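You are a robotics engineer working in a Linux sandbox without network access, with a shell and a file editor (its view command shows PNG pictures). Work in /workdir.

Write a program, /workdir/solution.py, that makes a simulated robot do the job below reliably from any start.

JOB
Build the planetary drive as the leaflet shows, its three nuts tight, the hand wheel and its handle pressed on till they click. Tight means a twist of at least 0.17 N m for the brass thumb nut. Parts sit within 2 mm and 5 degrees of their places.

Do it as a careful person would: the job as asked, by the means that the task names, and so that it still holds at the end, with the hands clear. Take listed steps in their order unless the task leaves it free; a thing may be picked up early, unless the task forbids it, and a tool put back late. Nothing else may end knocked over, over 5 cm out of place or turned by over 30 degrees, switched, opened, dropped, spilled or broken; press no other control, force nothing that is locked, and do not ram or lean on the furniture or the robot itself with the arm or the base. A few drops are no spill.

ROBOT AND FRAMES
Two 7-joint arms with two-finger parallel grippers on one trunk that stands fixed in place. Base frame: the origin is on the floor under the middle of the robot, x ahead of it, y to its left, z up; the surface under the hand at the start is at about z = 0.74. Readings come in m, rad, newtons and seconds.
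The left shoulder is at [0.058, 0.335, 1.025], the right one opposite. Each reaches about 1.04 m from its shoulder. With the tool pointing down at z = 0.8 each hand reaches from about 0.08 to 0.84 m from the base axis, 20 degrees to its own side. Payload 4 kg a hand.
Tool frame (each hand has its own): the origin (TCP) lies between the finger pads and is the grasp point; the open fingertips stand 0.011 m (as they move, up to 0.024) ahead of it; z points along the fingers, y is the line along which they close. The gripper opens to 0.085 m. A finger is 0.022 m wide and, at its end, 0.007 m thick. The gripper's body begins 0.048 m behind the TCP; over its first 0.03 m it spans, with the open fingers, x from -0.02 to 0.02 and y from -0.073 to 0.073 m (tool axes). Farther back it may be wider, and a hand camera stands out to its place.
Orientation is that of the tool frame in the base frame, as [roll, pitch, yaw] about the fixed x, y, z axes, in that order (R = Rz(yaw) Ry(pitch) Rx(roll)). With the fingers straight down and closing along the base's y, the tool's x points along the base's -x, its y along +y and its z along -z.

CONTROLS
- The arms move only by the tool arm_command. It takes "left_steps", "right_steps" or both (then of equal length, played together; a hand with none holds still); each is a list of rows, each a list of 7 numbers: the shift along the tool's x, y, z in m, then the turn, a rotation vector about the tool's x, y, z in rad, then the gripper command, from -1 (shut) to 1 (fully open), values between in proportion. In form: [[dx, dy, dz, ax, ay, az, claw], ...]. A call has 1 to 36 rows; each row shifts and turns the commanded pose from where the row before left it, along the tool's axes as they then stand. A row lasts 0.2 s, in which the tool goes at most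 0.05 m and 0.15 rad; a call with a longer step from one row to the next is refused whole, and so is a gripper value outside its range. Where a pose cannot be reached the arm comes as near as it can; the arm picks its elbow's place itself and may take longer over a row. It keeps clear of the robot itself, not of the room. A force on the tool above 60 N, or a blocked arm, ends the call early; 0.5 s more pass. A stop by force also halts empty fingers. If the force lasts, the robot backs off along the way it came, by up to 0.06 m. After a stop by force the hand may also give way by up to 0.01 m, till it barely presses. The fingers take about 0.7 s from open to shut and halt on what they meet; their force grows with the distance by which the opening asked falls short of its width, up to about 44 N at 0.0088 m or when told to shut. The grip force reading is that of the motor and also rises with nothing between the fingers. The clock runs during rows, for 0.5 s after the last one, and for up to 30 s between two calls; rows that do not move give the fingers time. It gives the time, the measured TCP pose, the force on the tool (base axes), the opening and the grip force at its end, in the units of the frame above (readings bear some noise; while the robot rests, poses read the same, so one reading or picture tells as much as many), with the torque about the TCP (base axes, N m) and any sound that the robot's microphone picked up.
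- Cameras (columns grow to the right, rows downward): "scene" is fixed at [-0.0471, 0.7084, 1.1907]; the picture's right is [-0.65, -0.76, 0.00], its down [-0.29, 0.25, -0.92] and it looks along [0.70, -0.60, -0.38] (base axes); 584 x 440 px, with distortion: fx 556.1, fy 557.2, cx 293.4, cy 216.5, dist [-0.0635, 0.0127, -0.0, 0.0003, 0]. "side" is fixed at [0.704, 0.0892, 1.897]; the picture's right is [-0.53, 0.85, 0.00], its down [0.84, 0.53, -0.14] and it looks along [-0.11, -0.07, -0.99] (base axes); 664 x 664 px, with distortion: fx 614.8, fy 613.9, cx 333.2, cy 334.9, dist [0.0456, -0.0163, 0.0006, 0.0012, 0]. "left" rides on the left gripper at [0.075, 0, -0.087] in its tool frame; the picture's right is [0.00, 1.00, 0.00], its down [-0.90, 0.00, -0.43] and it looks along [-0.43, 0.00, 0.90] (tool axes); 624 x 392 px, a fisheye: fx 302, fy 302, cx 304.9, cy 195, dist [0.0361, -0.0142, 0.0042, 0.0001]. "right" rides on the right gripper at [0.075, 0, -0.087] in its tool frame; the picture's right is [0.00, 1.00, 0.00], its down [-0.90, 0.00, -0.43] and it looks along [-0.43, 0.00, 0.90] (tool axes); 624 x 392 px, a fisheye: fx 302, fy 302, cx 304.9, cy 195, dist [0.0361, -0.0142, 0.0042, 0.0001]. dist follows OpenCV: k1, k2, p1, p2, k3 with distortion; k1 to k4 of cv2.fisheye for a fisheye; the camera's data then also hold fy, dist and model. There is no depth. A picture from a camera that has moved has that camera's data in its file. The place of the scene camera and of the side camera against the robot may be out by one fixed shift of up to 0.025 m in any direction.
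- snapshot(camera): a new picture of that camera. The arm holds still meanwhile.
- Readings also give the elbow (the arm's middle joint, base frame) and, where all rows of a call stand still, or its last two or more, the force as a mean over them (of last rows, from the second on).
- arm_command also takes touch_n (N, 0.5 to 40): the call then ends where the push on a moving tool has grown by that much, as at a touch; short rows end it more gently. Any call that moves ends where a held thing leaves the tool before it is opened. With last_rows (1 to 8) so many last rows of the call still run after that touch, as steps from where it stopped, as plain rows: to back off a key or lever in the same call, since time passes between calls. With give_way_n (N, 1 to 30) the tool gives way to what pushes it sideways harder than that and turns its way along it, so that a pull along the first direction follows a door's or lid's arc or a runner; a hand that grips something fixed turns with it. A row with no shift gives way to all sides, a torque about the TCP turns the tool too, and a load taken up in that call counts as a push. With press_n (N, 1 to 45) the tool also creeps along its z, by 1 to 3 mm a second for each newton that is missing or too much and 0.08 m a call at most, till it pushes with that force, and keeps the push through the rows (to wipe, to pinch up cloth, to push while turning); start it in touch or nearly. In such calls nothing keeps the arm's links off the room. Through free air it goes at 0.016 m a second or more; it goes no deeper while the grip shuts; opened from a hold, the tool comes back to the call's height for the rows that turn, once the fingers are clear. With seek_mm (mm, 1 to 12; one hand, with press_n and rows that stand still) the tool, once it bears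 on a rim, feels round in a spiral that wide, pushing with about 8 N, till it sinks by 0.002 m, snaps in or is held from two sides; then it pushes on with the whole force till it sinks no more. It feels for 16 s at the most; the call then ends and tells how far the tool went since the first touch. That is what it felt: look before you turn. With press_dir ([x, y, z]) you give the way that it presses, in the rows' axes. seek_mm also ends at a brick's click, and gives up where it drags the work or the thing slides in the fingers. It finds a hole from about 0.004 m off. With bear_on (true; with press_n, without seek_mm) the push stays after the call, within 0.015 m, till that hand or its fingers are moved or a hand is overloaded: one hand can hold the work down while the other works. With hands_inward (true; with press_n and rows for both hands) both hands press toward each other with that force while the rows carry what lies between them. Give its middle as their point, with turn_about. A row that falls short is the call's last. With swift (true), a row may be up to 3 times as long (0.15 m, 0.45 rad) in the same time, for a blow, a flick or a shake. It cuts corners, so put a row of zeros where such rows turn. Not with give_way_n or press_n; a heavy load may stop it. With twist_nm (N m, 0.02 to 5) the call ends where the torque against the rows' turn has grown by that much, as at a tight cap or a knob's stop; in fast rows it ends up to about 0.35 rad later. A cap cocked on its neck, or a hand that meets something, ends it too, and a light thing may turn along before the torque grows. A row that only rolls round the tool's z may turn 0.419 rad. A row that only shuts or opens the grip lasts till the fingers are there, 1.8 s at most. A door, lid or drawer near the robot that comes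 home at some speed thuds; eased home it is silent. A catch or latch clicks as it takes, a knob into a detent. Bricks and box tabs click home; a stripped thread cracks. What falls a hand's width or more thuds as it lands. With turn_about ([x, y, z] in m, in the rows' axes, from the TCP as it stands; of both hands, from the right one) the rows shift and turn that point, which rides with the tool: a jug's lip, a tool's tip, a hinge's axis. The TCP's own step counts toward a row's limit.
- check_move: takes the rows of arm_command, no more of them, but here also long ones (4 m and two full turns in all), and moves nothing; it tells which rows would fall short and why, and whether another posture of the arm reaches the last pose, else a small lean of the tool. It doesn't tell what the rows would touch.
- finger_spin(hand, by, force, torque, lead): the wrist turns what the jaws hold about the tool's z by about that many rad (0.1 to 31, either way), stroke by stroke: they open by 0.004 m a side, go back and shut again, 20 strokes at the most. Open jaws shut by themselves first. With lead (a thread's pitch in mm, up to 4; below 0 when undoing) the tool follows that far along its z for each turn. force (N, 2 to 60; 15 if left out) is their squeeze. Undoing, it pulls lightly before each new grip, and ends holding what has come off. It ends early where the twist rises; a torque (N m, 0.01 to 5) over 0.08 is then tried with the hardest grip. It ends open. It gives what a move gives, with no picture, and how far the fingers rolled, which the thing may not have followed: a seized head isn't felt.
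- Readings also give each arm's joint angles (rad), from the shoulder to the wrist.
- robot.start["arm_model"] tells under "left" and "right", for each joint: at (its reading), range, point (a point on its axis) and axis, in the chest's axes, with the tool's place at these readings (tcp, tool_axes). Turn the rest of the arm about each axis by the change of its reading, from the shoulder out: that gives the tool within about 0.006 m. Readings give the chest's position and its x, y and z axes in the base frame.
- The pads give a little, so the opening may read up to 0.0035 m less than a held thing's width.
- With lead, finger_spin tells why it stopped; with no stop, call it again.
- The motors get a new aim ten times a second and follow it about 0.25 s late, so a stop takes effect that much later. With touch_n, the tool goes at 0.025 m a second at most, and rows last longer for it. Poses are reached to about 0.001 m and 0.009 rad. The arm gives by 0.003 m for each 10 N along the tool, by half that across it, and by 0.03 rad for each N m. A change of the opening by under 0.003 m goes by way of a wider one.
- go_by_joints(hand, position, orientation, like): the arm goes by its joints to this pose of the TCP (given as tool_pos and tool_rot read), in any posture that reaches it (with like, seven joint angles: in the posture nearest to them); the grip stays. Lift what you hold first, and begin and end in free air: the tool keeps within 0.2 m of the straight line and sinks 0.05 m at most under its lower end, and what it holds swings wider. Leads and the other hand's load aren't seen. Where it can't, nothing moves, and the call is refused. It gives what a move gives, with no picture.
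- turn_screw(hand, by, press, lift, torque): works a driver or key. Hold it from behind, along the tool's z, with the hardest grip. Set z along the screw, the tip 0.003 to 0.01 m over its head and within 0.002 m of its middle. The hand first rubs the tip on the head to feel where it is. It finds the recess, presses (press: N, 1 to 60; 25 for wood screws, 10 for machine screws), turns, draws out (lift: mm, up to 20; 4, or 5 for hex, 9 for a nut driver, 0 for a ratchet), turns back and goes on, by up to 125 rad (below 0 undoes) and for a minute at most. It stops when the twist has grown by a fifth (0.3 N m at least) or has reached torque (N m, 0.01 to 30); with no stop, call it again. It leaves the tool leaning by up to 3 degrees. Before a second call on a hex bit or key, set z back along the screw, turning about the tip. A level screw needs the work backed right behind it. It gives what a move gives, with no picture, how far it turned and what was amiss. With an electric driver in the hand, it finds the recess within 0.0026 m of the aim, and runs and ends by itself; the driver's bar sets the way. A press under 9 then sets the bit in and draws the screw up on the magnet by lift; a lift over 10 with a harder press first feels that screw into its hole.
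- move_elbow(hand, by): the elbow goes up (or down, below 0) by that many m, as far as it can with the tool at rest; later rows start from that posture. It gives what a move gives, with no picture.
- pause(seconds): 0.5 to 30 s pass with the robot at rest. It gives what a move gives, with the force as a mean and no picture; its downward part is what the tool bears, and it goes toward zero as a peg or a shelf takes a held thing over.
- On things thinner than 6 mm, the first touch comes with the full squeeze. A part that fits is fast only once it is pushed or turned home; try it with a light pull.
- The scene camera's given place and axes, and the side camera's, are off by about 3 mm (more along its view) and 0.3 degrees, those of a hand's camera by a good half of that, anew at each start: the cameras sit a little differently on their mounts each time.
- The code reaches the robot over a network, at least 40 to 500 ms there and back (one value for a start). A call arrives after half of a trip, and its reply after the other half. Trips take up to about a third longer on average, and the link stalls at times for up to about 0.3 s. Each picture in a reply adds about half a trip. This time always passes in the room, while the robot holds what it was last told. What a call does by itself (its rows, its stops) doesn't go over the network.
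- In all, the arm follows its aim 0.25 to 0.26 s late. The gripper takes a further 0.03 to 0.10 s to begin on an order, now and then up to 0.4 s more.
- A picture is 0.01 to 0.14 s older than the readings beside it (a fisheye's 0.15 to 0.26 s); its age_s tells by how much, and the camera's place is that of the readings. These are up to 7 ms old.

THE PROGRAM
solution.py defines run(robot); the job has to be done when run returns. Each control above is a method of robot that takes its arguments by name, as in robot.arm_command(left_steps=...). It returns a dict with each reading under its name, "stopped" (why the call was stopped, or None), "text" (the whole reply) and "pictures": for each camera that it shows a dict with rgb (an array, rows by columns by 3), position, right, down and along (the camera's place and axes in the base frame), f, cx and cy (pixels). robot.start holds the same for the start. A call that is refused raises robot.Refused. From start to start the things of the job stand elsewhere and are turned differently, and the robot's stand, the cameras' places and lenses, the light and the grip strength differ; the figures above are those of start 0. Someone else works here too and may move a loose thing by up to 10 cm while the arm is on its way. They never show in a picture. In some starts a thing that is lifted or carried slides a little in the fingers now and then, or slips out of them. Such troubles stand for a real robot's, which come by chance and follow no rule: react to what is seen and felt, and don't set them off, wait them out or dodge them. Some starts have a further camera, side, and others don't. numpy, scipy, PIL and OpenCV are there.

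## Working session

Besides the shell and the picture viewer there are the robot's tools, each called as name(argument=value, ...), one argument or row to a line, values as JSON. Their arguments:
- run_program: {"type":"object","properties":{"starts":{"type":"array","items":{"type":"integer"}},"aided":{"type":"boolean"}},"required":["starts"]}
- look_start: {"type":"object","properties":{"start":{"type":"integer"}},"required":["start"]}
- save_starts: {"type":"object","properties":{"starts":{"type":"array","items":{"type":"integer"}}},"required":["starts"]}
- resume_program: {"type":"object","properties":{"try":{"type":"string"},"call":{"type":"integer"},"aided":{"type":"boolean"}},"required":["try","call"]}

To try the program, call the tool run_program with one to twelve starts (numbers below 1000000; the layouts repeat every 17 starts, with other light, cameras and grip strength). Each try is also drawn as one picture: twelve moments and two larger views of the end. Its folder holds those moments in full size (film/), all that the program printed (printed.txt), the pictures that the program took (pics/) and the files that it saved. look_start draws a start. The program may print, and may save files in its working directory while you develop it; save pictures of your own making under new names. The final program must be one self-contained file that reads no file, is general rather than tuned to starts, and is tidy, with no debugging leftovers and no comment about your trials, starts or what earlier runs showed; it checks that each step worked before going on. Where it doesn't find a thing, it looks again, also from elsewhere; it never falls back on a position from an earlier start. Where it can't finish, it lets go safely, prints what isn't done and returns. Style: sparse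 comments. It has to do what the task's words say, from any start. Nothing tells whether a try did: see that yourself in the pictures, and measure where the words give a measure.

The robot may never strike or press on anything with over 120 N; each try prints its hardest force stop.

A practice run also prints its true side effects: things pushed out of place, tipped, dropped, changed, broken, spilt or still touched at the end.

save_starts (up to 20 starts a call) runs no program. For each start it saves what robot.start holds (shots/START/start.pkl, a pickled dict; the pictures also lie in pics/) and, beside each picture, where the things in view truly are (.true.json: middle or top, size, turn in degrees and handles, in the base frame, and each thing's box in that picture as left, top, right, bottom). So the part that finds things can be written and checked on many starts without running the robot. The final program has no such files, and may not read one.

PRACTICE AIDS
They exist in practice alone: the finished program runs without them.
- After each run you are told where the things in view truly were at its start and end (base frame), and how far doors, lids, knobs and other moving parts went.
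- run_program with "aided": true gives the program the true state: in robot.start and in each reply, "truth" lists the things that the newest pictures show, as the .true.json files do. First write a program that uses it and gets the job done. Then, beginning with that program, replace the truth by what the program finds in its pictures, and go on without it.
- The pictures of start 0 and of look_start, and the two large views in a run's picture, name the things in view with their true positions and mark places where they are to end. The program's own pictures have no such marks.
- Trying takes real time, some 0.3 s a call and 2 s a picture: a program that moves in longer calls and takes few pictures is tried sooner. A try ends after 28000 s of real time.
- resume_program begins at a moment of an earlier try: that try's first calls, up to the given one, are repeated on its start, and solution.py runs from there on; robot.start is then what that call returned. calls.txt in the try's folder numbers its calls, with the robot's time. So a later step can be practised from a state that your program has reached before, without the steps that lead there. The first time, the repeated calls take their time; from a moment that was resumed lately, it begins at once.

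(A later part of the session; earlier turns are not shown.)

```bash
cd /workdir; cut -c1-200 runs/010_start17/log.txt | grep -v "hold moved\|hold free\|STATE\|direct \[" | sed -n '17,400p' | sed 's/(look \([0-9]*\) \(.\)[a-z]*)/L\1\2/' | cut -c1-170
```

```text
[30 50s]    L16r [ 0.5  1.1 -0.3  0.5  0.3  1.5 -0.1]
[32 54s]    L17r [ 0.5  1.1 -0.1  0.6  0.1  1.5 -1.5]
[32 54s] base [664.99  39.82 739.63] -0.0014838830813036095 0.5410252680160794
[32 54s] [ 0.76  1.07 -2.99] [-1.   0.5  2.5]
[32 54s] [-0.96  1.43 -2.08] [-1.7 -4.3 -2.3]
[32 54s] ring 0.41(718,249) 0.48(529,206) 0.00(825,233) 0.00(605,262) 0.00(784,317)
[32 54s] bridge 0.44(676,440)
[32 54s] sun carrier 0.57(760,-187)
[32 54s] planet 0.59(568,-363) 0.61(793,51) 0.64(553,-172) 0.60(559,98) 0.63(497,77) 0.62(507,-287)
[32 54s] sun 0.55(635,-250)
[32 54s] handle 0.54(703,-104)
[32 54s] nut 0.58(839,-242) 0.68(440,-50) 0.53(929,-316)
[32 54s] wheel 0.51(624,-76)
[32 54s] pulley carrier 0.52(524,453)
[32 54s] bearing 0.60(509,-31) 0.52(713,-407)
[32 54s] ===== 0 bearing
[32 54s] pick bearing right [509. -31. 740.] yaw -4.19 lean 0
[34 69s]    L18r [ 0.5  0.8 -0.1  1.5  0.1  0.8 -1.7]
[34 69s]   seen [-0.6 -0.4  0. ] score 0.74 colour 1.00
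[39 75s]   gripped 25.9 err [ 1.1  0.5 -0.5] F [0.6 0.3 0.7]
[42 80s]    L19r [ 0.5  1.2 -0.1  0.5  0.1  1.4 -1.6]
[42 80s]   hold fixed [ 0.15 -0.07 -0.  ] [-0. -0. -0.] score 0.60
[48 85s]   over seat: yaw -4.19 lean 0 miss 1.07 [ 0.37 -1.01 11.87] rot [-0.  0.  0.] F [ 1.   0.6 -1.1] M [0.01 0.   0.  ] w 25.9
[49 86s]   lowered [0.34 0.17 0.17] rot [-0.1 -0.1  0. ] F [-1.9 -1.1  6.1] M [0.01 0.07 0.01] w 25.9
[53 91s]    L20r [ 0.5  1.2 -0.1  0.3  0.   1.6 -1.6]
[53 91s]   built bearing [0.19 0.07 0.41] yaw 0.0 score 0.67
[53 91s] ===== 1 pulley carrier
[53 91s] pick pulley carrier left [524. 453. 740.] yaw 4.53 lean 0
[56 98s]    L21l [-0.1  0.7  0.3  1.7 -0.3  0.8 -0.9]
[56 98s]   seen [-0.3  0.8  0. ] score 0.49 colour 1.00
[61 104s]   gripped 10.0 err [-0.2 -0.3  0. ] F [-0.1 -0.4  0.8]
[64 110s]    L22l [ 0.5  1.1  0.3  0.8 -0.2  1.3 -1.4]
[64 110s]   hold fixed [-0.19  0.34  0.  ] [ 0.  0. -0.] score 0.44
[69 115s]   over seat: yaw 4.18 lean 0 miss 0.36 [-0.35  0.08  8.67] rot [-0.1  0.4 -0.2] F [ 0.6 -1.   0.5] M [ 0.03  0.   -0.02] w 10.0
[70 116s]   lowered [ 0.02 -0.47  0.57] rot [-0.2  0.3 -0.2] F [-0.3  1.4  4.9] M [0.04 0.01 0.01] w 10.0
[74 121s]    L23l [ 0.5  1.   0.3  0.7 -0.2  1.5 -1.4]
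[74 121s]   built pulley carrier [-0.26 -0.5  -0.58] yaw -0.2 score 0.57
[74 121s] ===== 2 ring
[74 121s] pick ring left [718. 249. 740.] yaw 4.03 lean 0
[76 124s]    L24l [ 0.2  0.9  0.2  1.2 -0.2  1.1 -0.8]
[76 124s]   seen [-0.7  0.6  0. ] score 0.52 colour 1.00
[81 130s]   gripped 17.3 err [ 0.1 -0.1  0. ] F [-0.9  0.2  0.4]
[84 133s]    L25l [ 0.4  0.9  0.1  1.  -0.1  1.2 -0.8]
[84 133s]   hold fixed [-0.09 -0.14 -0.  ] [ 0. -0. -0.] score 0.55
[90 139s]   over seat: yaw 3.67 lean 0 miss 1.63 [ 0.54  1.21 67.06] rot [-0.1 -0.1  0.3] F [ 1.1 -0.2 -1. ] M [0.01 0.04 0.01] w 17.3
[91 143s]    ! arm_command ['stopped in row 2 (left hand): touch']
[91 143s]   lowered [-0.12 -0.24  0.26] rot [-0.1 -0.2 -0. ] F [-0.3  0.4  0.4] M [ 0.06 -0.04 -0.16] w 17.3
[95 147s]    L26l [ 0.4  0.9  0.1  1.  -0.1  1.3 -0.8]
[95 147s]   built ring [-0.06  0.1  -0.33] yaw 0.1 score 0.57
[95 147s]   built pulley carrier [-0.59 -0.56 -0.36] yaw -0.0 score 0.59
[95 147s] ===== 3 planet
[95 147s] pick planet left [ 553. -172.  740.] yaw 3.65 lean 9
[97 151s]    L27l [ 0.9  1.2  0.2  0.7 -0.1  1.3 -1.3]
[97 151s]   seen [ 0.5 -0.3  0. ] score 0.56 colour 0.99
[102 157s]   gripped 15.0 err [ 0.1 -0.4 -0. ] F [-0.4 -0.3  0.2]
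[105 162s]    L28l [ 0.5  1.   0.1  1.  -0.   1.1 -0.7]
[105 162s]   hold fixed [-0.11  0.35 -0.02] [-0.2  0.   1.3] score 0.37
[107 164s]   over seat: yaw 3.43 lean 9 miss 0.42 [-0.42 -0.01 19.77] rot [-0.1 -0.   0.2] F [-0.1  0.4 -0.3] M [ 0.01  0.01 -0.03] w 15.0
[108 165s]   lowered [ 1.74  0.1  -0.43] rot [-0.2 -0.1  0.3] F [0.8 1.3 5.5] M [-0.06  0.02  0.04] w 15.0
[112 171s]    L29l [ 0.5  0.9  0.1  0.9 -0.   1.2 -0.7]
[112 171s]   built planet [ 0.5  -0.35  0.37] yaw -0.1 score 0.57
[112 171s]   built pulley carrier [-0.3  -0.24 -0.56] yaw -1.3 score 0.61
[112 171s] ===== 4 planet
[112 171s] pick planet left [497.  77. 740.] yaw 3.4 lean 6
[114 174s]    L30l [ 0.5  0.8  0.   1.5 -0.1  0.9 -0.7]
[114 174s]   seen [-0.2  0.4  0. ] score 0.59 colour 1.00
[118 179s]   gripped 15.9 err [ 0.5 -0.3  0.3] F [-0.5 -0.4 -0.4]
[121 183s]    L31l [ 0.5  1.   0.1  0.8 -0.2  1.3 -0.9]
[121 183s]   hold fixed [-0.05  0.26  0.01] [-0.  0. -0.] score 0.49
[127 188s]   over seat: yaw 3.71 lean 6 miss 1.13 [-1.12  0.16 19.07] rot [-0.1 -0.2 -0.3] F [ 1.3 -0.2  0.6] M [-0.02  0.    0.03] w 15.9
[128 190s]   lowered [-1.39 -0.78 -1.43] rot [-0.3 -0.4 -0.3] F [-1.  -0.6  4.8] M [-0.03 -0.07 -0.01] w 15.9
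[132 195s]    L32l [ 0.4  1.   0.1  0.7 -0.2  1.5 -0.9]
[132 195s]   built planet [ 0.74 -0.58 -0.21] yaw -0.5 score 0.58
[132 195s]   built pulley carrier [ 0.39 -0.69 -0.66] yaw -0.3 score 0.55
[132 195s] ===== 5 planet
[132 195s] pick planet left [559.  98. 740.] yaw 3.38 lean 6
[134 198s]    L33l [ 0.5  0.8  0.1  1.6 -0.   0.8 -0.7]
[134 198s]   seen [-0.1 -0.   0. ] score 0.54 colour 1.00
[139 204s]   gripped 14.9 err [ 0.1  1.1 -0.1] F [0.4 0.4 0.4]
[142 208s]    L34l [ 0.4  1.  -0.1  0.8  0.1  1.1 -0. ]
[142 208s]   hold fixed [0.3  0.48 0.03] [-0.1  0.   0.6] score 0.42
[147 212s]   over seat: yaw 2.67 lean 6 miss 0.25 [ 0.06 -0.24 19.87] rot [-0.1  0.1  0.2] F [0.6 0.4 0.1] M [0. 0. 0.] w 14.9
[148 214s]   lowered [ 0.03 -1.37 -1.22] rot [-0.2 -0.1  0.2] F [-0.1 -1.3  2.9] M [ 0.01 -0.03  0.  ] w 14.9
[152 218s]    L35l [ 0.4  1.  -0.1  0.7  0.1  1.3 -0. ]
[152 218s]   built planet [-0.05  0.79  0.76] yaw -2.0 score 0.51
[152 218s]   built pulley carrier [-0.69  1.07 -0.49] yaw -2.3 score 0.53
[152 218s] ===== 6 sun carrier
[152 218s] pick sun carrier right [ 760. -187.  740.] yaw -4.25 lean 0
[155 227s]    L36r [ 0.2  1.2  0.1  0.4 -0.1  1.5 -1.3]
[155 227s]   seen [0.3 0.2 0. ] score 0.49 colour 1.00
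[159 232s]   gripped 9.5 err [ 0.2 -0.9 -0.8] F [0.  0.8 0.4]
[162 236s]    L37r [ 0.6  1.2  0.1  0.4 -0.1  1.5 -2. ]
[162 236s]   hold fixed [-0.21 -0.14 -0.  ] [-0.   0.   0.1] score 0.49
[165 239s]   over seat: yaw -4.61 lean 0 miss 0.27 [-0.23  0.13 16.06] rot [-0.4  0.2  0.3] F [ 0.7 -0.4  0.9] M [0.04 0.02 0.  ] w 9.5
[166 240s]   lowered [ 0.56  0.34 -0.04] rot [-0.3  0.1  0.3] F [-1.2 -1.   4.7] M [-0.03  0.07 -0.01] w 9.5
[170 246s]    L38r [ 0.6  1.2  0.1  0.3 -0.1  1.6 -2. ]
[170 246s]   built sun carrier [ 0.26  0.63 -0.04] yaw 0.3 score 0.55
[170 246s] ===== 7 ring
[170 246s] pick ring right [529. 206. 740.] yaw -2.34 lean 0
[172 251s]    L39r [ 0.7  1.3 -0.1  0.4  0.1  1.5  0. ]
[172 251s]   seen [-0.2  0.6  0. ] score 0.62 colour 1.00
[177 257s]   gripped 17.4 err [ 0.9 -0.7  0. ] F [ 0.3 -0.3 -0.6]
[180 262s]    L40r [ 0.5  1.   0.1  0.8 -0.1  1.3 -1. ]
[180 262s]   hold fixed [-0.36  0.23 -0.  ] [-0.  0.  0.] score 0.53
[186 267s]   over seat: yaw -3.66 lean 0 miss 1.08 [-0.89 -0.08 41.96] rot [-0.3  0.3  0.2] F [ 0.3 -0.3 -0.1] M [-0.06  0.   -0.01] w 17.4
[187 270s]   lowered [-0.93  0.62 -0.34] rot [-0.1  0.2  0.2] F [-1.4  0.2  5.6] M [-0.03  0.03 -0.04] w 17.4
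[191 275s]    L41r [ 0.5  1.   0.1  0.8 -0.1  1.4 -1. ]
[191 275s]   built ring [-0.25  0.24 -0.6 ] yaw -0.3 score 0.55
[191 275s]   built sun carrier [-0.04  0.45 -0.65] yaw -0.1 score 0.54
[191 275s] ===== 8 planet
[191 275s] pick planet right [ 507. -287.  740.] yaw -2.94 lean 9
[193 278s]    L42r [ 0.   0.6 -0.1  2.   0.1  0.4 -0. ]
[193 278s]   seen [ 0.1 -0.2  0. ] score 0.55 colour 1.00
[198 284s]   gripped 15.1 err [-0.1  0.4  0.7] F [-0.2 -0.6  1. ]
[201 289s]    L43r [ 0.5  1.1 -0.2  0.6  0.2  1.3  0.2]
[201 289s]   hold fixed [-0.4  -0.24 -0.06] [ 0.  -0.  -0.2] score 0.42
[207 295s]   over seat: yaw -2.33 lean 9 miss 0.73 [ 0.09  0.73 20.57] rot [ 0.   0.1 -0.1] F [-0.1  0.  -0.3] M [ 0.01  0.03 -0.02] w 15.1
[208 297s]    ! arm_command ['stopped in row 1 (right hand): touch']
[208 297s]   lowered [ 0.63 -0.35  8.08] rot [ 0.1 -0.1 -0.3] F [-0.8 -0.2 -0.3] M [-0.03  0.02 -0.02] w 15.1
[209 301s]    ! arm_command ['the right tool went since the first touch: [0.0017, 0.0012, -0.0085]', 'stopped in row 3 (right hand): it sank and bears again, or is held f
[209 301s]   sought [ 2.3   1.2  -1.84] rot [ 0.2  0.4 -0.1] F [-0.4 -0.3  1.1] M [ 0.   -0.01 -0.01] w 14.7 time: 300.6
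left_tool_pos: [0.2978, 0.4803, 1.004]
left_tool_rot: [-3.14, 0.001, 0.553]
left_force: [-0.2, -0.3, -0.6]
left_mean force: [-0.1, 0.12, -0.05]
left_ft_torque: [0.01, 0.0, -0.01]
left_grip_width: 0.0848
left_grip_force: 0.1
left_joint angles: [-0.234, -0.019, 0.33, 2.023, 0.009, 1.138, 0
[213 305s]    L44r [ 0.5  1.1 -0.2  0.5  0.2  1.4  0.2]
[213 305s]   built planet [-0.12 -0.71  0.12] yaw 5.1 score 0.54
[213 305s]   built sun carrier [-0.47 -0.05 -0.31] yaw -1.8 score 0.54
[213 305s] ===== 9 planet
[213 305s] pick planet right [ 568. -363.  740.] yaw -2.36 lean 6
[215 309s]    L45r [-0.1  0.8 -0.2  1.5  0.3  0.9  0.6]
[215 309s]   seen [-0.2 -0.9  0. ] score 0.59 colour 0.99
[220 315s]   gripped 15.2 err [0.7 0.1 0.7] F [ 0.8 -0.4  1.8]
[223 321s]    L46r [ 0.5  1.2  0.   0.3 -0.1  1.6 -0.7]
[223 321s]   hold fixed [ 0.2  -0.22 -0.02] [ 0.1 -0.   0.7] score 0.50
[229 326s]   over seat: yaw -3.29 lean 6 miss 1.18 [-1.16  0.2  18.87] rot [-0.3  0.  -0.1] F [ 0.7 -0.5  0.9] M [ 0.02  0.03 -0.02] w 15.2
[230 328s]   lowered [-1.88  1.52 -0.84] rot [-0.2 -0.1 -0.1] F [-0.7 -0.6  3.5] M [-0.01  0.01  0.04] w 15.2
[234 332s]    L47r [ 0.5  1.2  0.   0.3 -0.1  1.7 -0.7]
[234 332s]   built planet [-0.42 -0.07  0.22] yaw 0.9 score 0.58
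[234 332s]   built sun carrier [-0.37  0.31 -1.1 ] yaw 0.2 score 0.52
[234 332s] ===== 10 planet
[234 332s] pick planet left [793.  51. 740.] yaw 2.79 lean 12
[237 342s]    L48l [ 0.4  1.3 -0.   0.4  0.   1.3 -0. ]
[237 342s]   seen [ 0.8 -0.1  0. ] score 0.51 colour 1.00
[242 348s]   gripped 15.3 err [-0.3  0.9  0.9] F [-0.9 -0.2 -0.3]
[245 352s]    L49l [ 0.4  0.9 -0.1  1.   0.   1.   0.2]
[245 352s]   hold fixed [-0.37  0.28 -0.08] [-0.2 -0.   0.9] score 0.35
[251 357s]   over seat: yaw 2.46 lean 12 miss 0.42 [ 0.12  0.4  20.59] rot [-0.2 -0.3  0.2] F [-0.4 -0.1 -0.6] M [-0.02 -0.04  0.02] w 15.3
[252 359s]   lowered [-0.77 -1.82 -0.6 ] rot [-0.1 -0.4  0.3] F [0.7 1.7 4.5] M [ 0.1  -0.04 -0.01] w 15.3
[256 364s]    L50l [ 0.4  0.9 -0.1  1.   0.   1.1  0.2]
[256 364s]   built planet [-1.19 -0.5   0.68] yaw 2.8 score 0.54
[256 364s]   built sun carrier [-0.26 -0.13  0.25] yaw -0.2 score 0.41
[256 364s] ===== 11 sun
[256 364s] pick sun right [ 635. -250.  740.] yaw -4.35 lean 0
[259 371s]    L51r [ 0.3  0.8  0.3  1.3 -0.2  1.  -1.2]
[259 371s]   seen [ 0.7 -0.6  0. ] score 0.52 colour 1.00
[264 377s]   gripped 9.6 err [-0.2 -0.5  1.7] F [ 0.4  0.5 -0.2]
[267 382s]    L52r [ 0.6  1.2  0.2  0.4 -0.2  1.6 -1.5]
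[267 382s]   hold fixed [-0.13  0.07 -0.  ] [-0.  -0.   0.7] score 0.43
[273 388s]   over seat: yaw -4.13 lean 0 miss 0.73 [-0.41  0.6  16.77] rot [ 0.3 -0.1  0.3] F [-1.1 -0.1 -0.1] M [0.01 0.02 0.  ] w 9.6
[274 389s]   lowered [-0.64 -0.35 -0.53] rot [ 0.4 -0.2  0.4] F [-0.5 -0.3  5.7] M [-0.04  0.05 -0.05] w 9.6
[278 394s]    L53r [ 0.6  1.2  0.2  0.3 -0.2  1.6 -1.5]
[278 394s]   built sun [-0.46  0.   -0.45] yaw 0.2 score 0.48
[278 394s]   built sun carrier [ 0.41  0.13 -0.33] yaw -0.9 score 0.47
[278 394s] ===== 12 bridge
[278 394s] pick bridge left [676. 440. 740.] yaw 3.2 lean 0
[281 402s]    L54l [-0.1  0.9  0.1  1.2 -0.1  1.   0.2]
[281 402s]   seen [2.  1.8 0. ] score 0.07 colour 0.00
[281 402s] TROUBLE the bridge is not where it was
[283 407s]    L55l [-0.5  0.9 -0.6  1.1  0.4  1.3  2.8]
[285 411s]    L56l [-0.3  0.8 -0.2  1.1  0.2  1.3  1.3]
[287 415s]    L57l [-0.1  0.8  0.2  1.1 -0.1  1.3 -0.3]
[287 415s] bridge 0.52(730,446)
[287 415s] pick bridge left [730. 446. 740.] yaw 3.24 lean 0
[289 418s]    L58l [-0.1  1.   0.1  1.  -0.1  1.1  0.1]
[289 418s]   seen [0.5 0.2 0. ] score 0.54 colour 1.00
[294 423s]   gripped 10.0 err [0.4 2.2 1. ] F [-0.2  0.2 -0.9]
[297 429s]    L59l [ 0.6  1.   0.3  0.7 -0.3  1.5 -1.4]
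[297 429s]   hold fixed [ 0.05  0.27 -0.  ] [ 0. -0.  0.] score 0.44
[301 433s]   over seat: yaw 4.19 lean 0 miss 0.24 [-0.13  0.15 28.41] rot [-0.2 -0.2 -0. ] F [-0.4 -0.3 -0.6] M [ 0.   -0.01  0.02] w 10.0
[302 435s]   lowered [ 0.41 -0.73 -0.19] rot [-0.3 -0.4 -0.2] F [-0.2  1.4  7. ] M [-0.09  0.09  0.02] w 10.0
[306 439s]    L60l [ 0.6  1.   0.3  0.7 -0.3  1.4 -1.4]
[306 439s]   built bridge [-0.1  -0.66 -0.23] yaw -0.1 score 0.53
[306 439s]   built sun carrier [ 0.66 -1.08 -0.05] yaw -0.3 score 0.55
```

```bash
cd /workdir; ls -la . src dev runs; wc -l src/*.py
```

```text
.:
total 100
drwxr-xr-x  8 agent agent  4096 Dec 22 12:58 .
drwxr-xr-x 22 root  root   4096 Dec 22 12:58 ..
drwxr-xr-x  2 agent agent  4096 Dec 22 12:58 dev
drwxr-xr-x  2 agent agent  4096 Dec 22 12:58 pics
drwxr-xr-x 18 agent agent  4096 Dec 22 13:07 runs
drwxr-xr-x 19 agent agent  4096 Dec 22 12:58 shots
-rw-r--r--  1 agent agent 62893 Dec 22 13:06 solution.py
drwxr-xr-x  2 agent agent  4096 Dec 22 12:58 src
drwxr-xr-x  3 agent agent  4096 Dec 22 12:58 start0

dev:
total 56
drwxr-xr-x 2 agent agent 4096 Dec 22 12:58 .
drwxr-xr-x 8 agent agent 4096 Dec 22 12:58 ..
-rw-r--r-- 1 agent agent  439 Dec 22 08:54 build.py
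-rw-r--r-- 1 agent agent 2481 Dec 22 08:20 dimfit.py
-rw-r--r-- 1 agent agent 2037 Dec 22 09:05 dv.py
-rw-r--r-- 1 agent agent 2460 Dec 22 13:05 fake.py
-rw-r--r-- 1 agent agent 3876 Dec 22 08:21 fitdims.py
-rw-r--r-- 1 agent agent 2528 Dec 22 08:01 geo.py
-rw-r--r-- 1 agent agent  485 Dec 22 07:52 leaf.py
-rw-r--r-- 1 agent agent 2093 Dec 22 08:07 lib0.py
-rw-r--r-- 1 agent agent  482 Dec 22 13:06 main1.py
-rw-r--r-- 1 agent agent  442 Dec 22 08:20 mount0.pkl
-rw-r--r-- 1 agent agent  775 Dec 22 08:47 truth.py
-rw-r--r-- 1 agent agent 2437 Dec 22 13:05 z_dev.py

runs:
total 72
drwxr-xr-x 18 agent agent 4096 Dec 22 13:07 .
drwxr-xr-x  8 agent agent 4096 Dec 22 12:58 ..
drwxr-xr-x  2 agent agent 4096 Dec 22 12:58 002_start0
drwxr-xr-x  2 agent agent 4096 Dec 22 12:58 003_start0
drwxr-xr-x  2 agent agent 4096 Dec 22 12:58 004_start0
drwxr-xr-x  2 agent agent 4096 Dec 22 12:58 005_start0
drwxr-xr-x  2 agent agent 4096 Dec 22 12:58 006_start17
drwxr-xr-x  2 agent agent 4096 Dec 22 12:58 006_start18
drwxr-xr-x  2 agent agent 4096 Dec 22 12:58 006_start20
drwxr-xr-x  2 agent agent 4096 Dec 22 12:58 006_start23
drwxr-xr-x  2 agent agent 4096 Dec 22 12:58 006_start24
drwxr-xr-x  2 agent agent 4096 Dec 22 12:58 006_start25
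drwxr-xr-x  2 agent agent 4096 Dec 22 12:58 006_start27
drwxr-xr-x  2 agent agent 4096 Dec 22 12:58 006_start31
drwxr-xr-x  2 agent agent 4096 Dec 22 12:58 007_start0
drwxr-xr-x  2 agent agent 4096 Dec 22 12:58 008_start0
drwxr-xr-x  2 agent agent 4096 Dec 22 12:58 009_start0
drwxr-xr-x  4 agent agent 4096 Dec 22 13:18 010_start17

src:
total 84
drwxr-xr-x 2 agent agent 4096 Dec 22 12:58 .
drwxr-xr-x 8 agent agent 4096 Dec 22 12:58 ..
-rw-r--r-- 1 agent agent 2450 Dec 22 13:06 a_core.py
-rw-r--r-- 1 agent agent 5431 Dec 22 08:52 b_shapes.py
-rw-r--r-- 1 agent agent 2730 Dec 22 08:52 c_parts.py
-rw-r--r-- 1 agent agent 8125 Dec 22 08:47 d_vision.py
-rw-r--r-- 1 agent agent 8537 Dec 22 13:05 e_find.py
-rw-r--r-- 1 agent agent 6884 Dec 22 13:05 f_arm.py
-rw-r--r-- 1 agent agent 7073 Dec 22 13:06 g_plan.py
-rw-r--r-- 1 agent agent 5416 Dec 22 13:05 h_bench.py
-rw-r--r-- 1 agent agent 7498 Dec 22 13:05 i_hand.py
-rw-r--r-- 1 agent agent 5819 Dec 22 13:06 j_job.py
   92 src/a_core.py
  102 src/b_shapes.py
   50 src/c_parts.py
  167 src/d_vision.py
  167 src/e_find.py
  154 src/f_arm.py
  176 src/g_plan.py
  112 src/h_bench.py
  137 src/i_hand.py
  114 src/j_job.py
 1271 total
```

```bash
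cd /workdir; cat src/a_core.py src/b_shapes.py src/c_parts.py
```

```text
"""Builds the planetary drive shown on the leaflet. Lengths are in mm, angles in rad."""
import cv2
import numpy as np
from scipy.ndimage import grey_closing
from scipy.spatial import cKDTree
from scipy.spatial.transform import Rotation

UP = np.array([0.0, 0.0, 1.0])
DOWN = np.diag([-1.0, 1.0, -1.0])
THIRD = 2 * np.pi / 3
TOOTH = 2 * np.pi / 12


def rot(vector):
    return cv2.Rodrigues(np.array(vector, float))[0]


def rot_z(angle):
    return rot([0.0, 0.0, angle])


def rotvec(matrix):
    return Rotation.from_matrix(matrix).as_rotvec()


def frame(position, axes=None):
    T = np.eye(4)
    T[:3, 3] = position
    if axes is not None:
        T[:3, :3] = axes
    return T


def upright(x, y, z, yaw=0.0):
    return frame([x, y, z], rot_z(yaw))


def shifted(T, by):
    return frame(T[:3, 3] + by, T[:3, :3])


def nudged(T, d):
    return frame(T[:3, 3] + d[:3], rot(d[3:6]) @ T[:3, :3])


def inverse(T):
    return frame(-T[:3, :3].T @ T[:3, 3], T[:3, :3].T)


def apply(T, points):
    return np.asarray(points, float) @ T[:3, :3].T + T[:3, 3]


def yaw_of(T):
    return np.arctan2(T[1, 0] - T[0, 1], T[0, 0] + T[1, 1])


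def tilt_of(T):
    return np.arccos(np.clip(T[2, 2], -1, 1))


def wrap(angle, period=2 * np.pi):
    return (angle + period / 2) % period - period / 2


def polar(radius, angle):
    return np.array([radius * np.cos(angle), radius * np.sin(angle), 0.0 * angle]).T


def apart(a, b):
    return float(np.hypot(a[0] - b[0], a[1] - b[1]))


def fingertip(opening):
    """How far the fingertips stand ahead of the TCP."""
    return float(np.interp(opening, [0, 9, 20, 30, 40, 60, 85], [23.8, 24.2, 24.2, 23.6, 22.5, 18.8, 11.0]))


def finger_boxes(opening):
    """The fingers, their links and the palm as boxes (low corner, high corner) in the tool frame."""
    w, tip = opening / 2, fingertip(opening)
    half = np.array([[[-11, w, tip - 38], [11, w + 7.5, tip]],
                     [[-7.5, w + 7, tip - 40], [7.5, w + 14, tip - 4]],
                     [[-19.5, w, -80], [19.5, w + 16, tip - 33]],
                     [[-14, w + 16, -80], [14, w + 37, tip - 37]],
                     [[-14, w, -100], [14, min(w + 50, 78), tip - 55]],
                     [[-14, w, -100], [14, min(w + 62, 78), tip - 70]],
                     [[-19.5, 0.6 * w, -80], [19.5, w, tip - 45]],
                     [[-20, 0, -100], [20, 45, -47]]])
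    return np.vstack([half, np.sort(half * [1, -1, 1], axis=1)])


# ---------------------------------------------------------------- shapes of the parts

def circle(radius, at=(0.0, 0.0)):
    return polar(radius, np.linspace(0, 2 * np.pi, 48, endpoint=False))[:, :2] + np.asarray(at)[:2]


def toothed(count, flank):
    """Outline with a tooth on the x axis; flank lists (radius, half width) from the tooth's foot to its middle."""
    half = [(r, np.arcsin(w / r)) for r, w in flank]
    tooth = [(r, -a) for r, a in half] + half[::-1]
    return np.array([polar(r, a + 2 * np.pi * k / count)[:2] for k in range(count) for r, a in tooth])


def bar(start, end, half_width, angle):
    corners = np.array([[start, -half_width], [end, -half_width], [end, half_width], [start, half_width]])
    return corners @ rot_z(angle)[:2, :2].T


def resample(outline, spacing):
    closed = np.vstack([outline, outline[:1]])
    run = np.r_[0, np.cumsum(np.linalg.norm(np.diff(closed, axis=0), axis=1))]
    at = np.linspace(0, run[-1], max(12, int(run[-1] / spacing)), endpoint=False) + 0.3

    def along(s):
        return np.stack([np.interp(s % run[-1], run, closed[:, i]) for i in (0, 1)], 1)

    tangent = along(at + 0.2) - along(at - 0.2)
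    return along(at), tangent / np.linalg.norm(tangent, axis=1)[:, None]


class Shape:
    """A part as upright prisms (outline, bottom, top), less the prisms in `holes`."""
    CELL = 0.25

    def __init__(self, solids, holes=(), lines=(), spacing=1.0):
        self.radius = max(np.linalg.norm(o, axis=1).max() for o, _, _ in solids)
        self.levels = np.unique([z for _, a, b in [*solids, *holes] for z in (a, b)]).astype(float)
        self.height = max(b for _, _, b in solids)
        self.half = int(self.radius / self.CELL) + 3
        self.layers = np.zeros((len(self.levels) + 1, 2 * self.half + 1, 2 * self.half + 1), np.uint8)
        for value, prisms in ((1, solids), (0, holes)):
            for outline, bottom, top in prisms:
                corners = np.round((outline / self.CELL + self.half) * 16).astype(np.int32)
                for i in range(*np.searchsorted(self.levels, [bottom, top]) + 1):
                    cv2.fillPoly(self.layers[i], [corners], value, shift=4)
        self.walls, rims = [], []
        for sign, prisms in ((1, solids), (-1, holes)):
            for outline, bottom, top in prisms:
                xy, tangent = resample(outline, spacing)
                tangent = np.c_[tangent, np.zeros(len(xy))]
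                out = sign * np.cross(tangent, UP)
                if sign > 0:
                    self.walls.append((outline, bottom, top))
                for z in (bottom, top):
                    p = np.c_[xy, np.full(len(xy), z)]
                    sides = [a * out + b * UP for a in (-0.4, 0.4) for b in (-0.3, 0.3)]
                    filled = np.array([self.holds(p + s) for s in sides])
                    free = sum(s * ~f[:, None] for s, f in zip(sides, filled))
                    rims.append(np.c_[p, tangent, free][filled.sum(0) == 1])
        for outline, z in lines:
            xy, tangent = resample(outline, spacing)
            n = len(xy)
            rims.append(np.c_[xy, np.full(n, z), tangent, np.zeros((n, 3)), np.full(n, 0.3)])
        self.rims = np.vstack(rims)
        line = np.arange(-self.radius, self.radius, min(2.5, self.radius / 8))
        xy = np.stack(np.meshgrid(line, line), -1).reshape(-1, 2)
        top = np.max([z * self.holds(np.c_[xy, np.full(len(xy), z - 0.1)]) for z in self.levels], axis=0)
        self.tops = np.c_[xy, top][top > 0]
        sides = [(resample(outline, 2.0)[0], z) for outline, bottom, top in solids for z in np.arange(top, bottom, -8)]
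        self.hull = np.vstack([self.tops] + [np.c_[xy, np.full(len(xy), z)] for xy, z in sides])

    def holds(self, p):
        ij = np.clip(np.rint(p[..., :2] / self.CELL).astype(int) + self.half, 0, 2 * self.half)
        return self.layers[np.searchsorted(self.levels, p[..., 2]), ij[..., 1], ij[..., 0]] > 0

    def hides(self, points, eye):
        rays = eye - points
        rays /= np.linalg.norm(rays, axis=1)[:, None]
        reach = min(np.hypot(2 * self.radius, self.height), np.linalg.norm(eye - points.mean(0)))
        steps = np.r_[np.arange(0.5, 12, 0.7), np.arange(12, reach, 2.0)]
        return self.holds(points[:, None] + rays[:, None] * steps[:, None]).any(1)

    def edges(self, eye):
        """Edge points seen from `eye` (in the part's frame) and their directions."""
        found = [self.rims]
        for outline, bottom, top in self.walls:
            side = np.roll(outline, -1, 0) - outline
            to_eye = eye[:2] - outline
            front = side[:, 1] * to_eye[:, 0] - side[:, 0] * to_eye[:, 1] > 0
            before = np.roll(side, 1, 0)
            convex = before[:, 0] * side[:, 1] - before[:, 1] * side[:, 0] > 0
            z = np.arange(bottom + 1.2, top - 1.0, 1.2)
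            for i in np.flatnonzero((front != np.roll(front, 1)) & convex):
                out = np.array([-to_eye[i, 1], to_eye[i, 0], 0.0]) / np.linalg.norm(to_eye[i])
                out *= 0.45 * np.sign(out[:2] @ (before[i] + side[i])[::-1].dot(np.diag([1, -1])))
                found.append(np.c_[np.tile(outline[i], (len(z), 1)), z, np.tile(np.r_[UP, out], (len(z), 1))])
        found = np.vstack(found)
        lifted = found[:, :3] + found[:, 6:]
        seen = ~self.holds(lifted) & ~self.hides(lifted, eye)
        return found[seen, :3], found[seen, 3:6]


STUD_CIRCLE, PIN_CIRCLE, WHEEL_PIN = 62.0, 30.0, 17.4
SPOKES = (0.0, THIRD, 2 * THIRD)
GEAR = toothed(12, [(12.0, 1.9), (14.0, 1.7), (15.6, 0.9), (17.0, 0.3)])


def carrier(plate):
    solids = [(circle(13), plate - 4.8, plate), (circle(4.7), plate, plate + 13.5)]
    for a in SPOKES:
        at = polar(PIN_CIRCLE, a)
        solids += [(bar(0, PIN_CIRCLE, 8, a), plate - 4.8, plate), (circle(8, at), plate - 4.8, plate),
                   (circle(3.9, at), plate, plate + 16.5)]
    return solids


def make_shapes():
    studs = [polar(STUD_CIRCLE, a) for a in SPOKES]
    ring_gaps = toothed(36, [(43.3, 3.25), (47.7, 2.9)]) @ rot_z(np.pi / 36)[:2, :2].T
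    return {
        'base': Shape([(circle(73.9), 0, 7.8), (circle(7), 7.8, 9), (circle(4.5), 9, 16.3)]
                      + [(circle(8.85, s), 7.8, 30.4) for s in studs] + [(circle(2.8, s), 30.4, 94) for s in studs],
                      lines=[(circle(4, -s), 7.8) for s in studs], spacing=1.5),
        'bearing': Shape([(circle(12.9), 0, 7.8)], [(circle(5.2), 0, 7.8)], [(circle(10.9), 7.8), (circle(6.9), 7.8)]),
        'pulley carrier': Shape([(circle(19.7), 0, 14)] + carrier(18.8)),
        'ring': Shape([(circle(55), 0, 10)] + [(circle(8.9, s), 0, 24.6) for s in studs],
                      [(ring_gaps, 0, 10)] + [(circle(3.35, s), 0, 24.6) for s in studs], spacing=1.3),
        'planet': Shape([(GEAR, 0.4, 10), (circle(7.75), 10, 18)], [(circle(4.25), 0.4, 18)]),
        'sun carrier': Shape([(GEAR, 0.4, 10), (circle(10), 10, 20.2)] + carrier(25)),
        'sun': Shape([(GEAR, 0.4, 10), (circle(9.8), 10, 24.3), (circle(4.8), 24.3, 41.2), (circle(3.9), 41.2, 49.6)]),
        'bridge': Shape([(circle(18.75), 0, 6.9)] + [(bar(0, STUD_CIRCLE, 6.85, a), 0, 6.9) for a in SPOKES]
                        + [(bar(20.4, 43.3, 4.7, a), 6.9, 12.7) for a in SPOKES]
                        + [(circle(9.85, s), 0, 6.9) for s in studs],
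                        [(circle(13.7), 2.5, 6.9), (circle(6.7), 0, 2.5)] + [(circle(3.7, s), 0, 6.9) for s in studs],
                        spacing=1.3),
        'nut': Shape([(circle(8), 0, 5), (circle(11.5), 5, 14.7)], [(circle(3.55), 0, 14.7)]),
        'wheel': Shape([(circle(26.5), 0, 11.7), (circle(3.8, (WHEEL_PIN, 0)), 11.7, 26.5)], [(circle(4.05), 0, 11.7)]),
        'handle': Shape([(circle(7.9), 0, 18), (circle(9.3), 18, 23.8)]),
    }


class Sheet:
    """The A3 leaflet; its frame lies in the middle of its foot, x up the page."""

    def __init__(self):
        self.rim, self.along = (np.c_[a, np.zeros(len(a))] for a in resample(bar(0, 297, 210, 0), 4))
        self.hull = np.mgrid[0:300:6, -210:211:6, 0:1].reshape(3, -1).T

    def edges(self, eye):
        return self.rim, self.along
```

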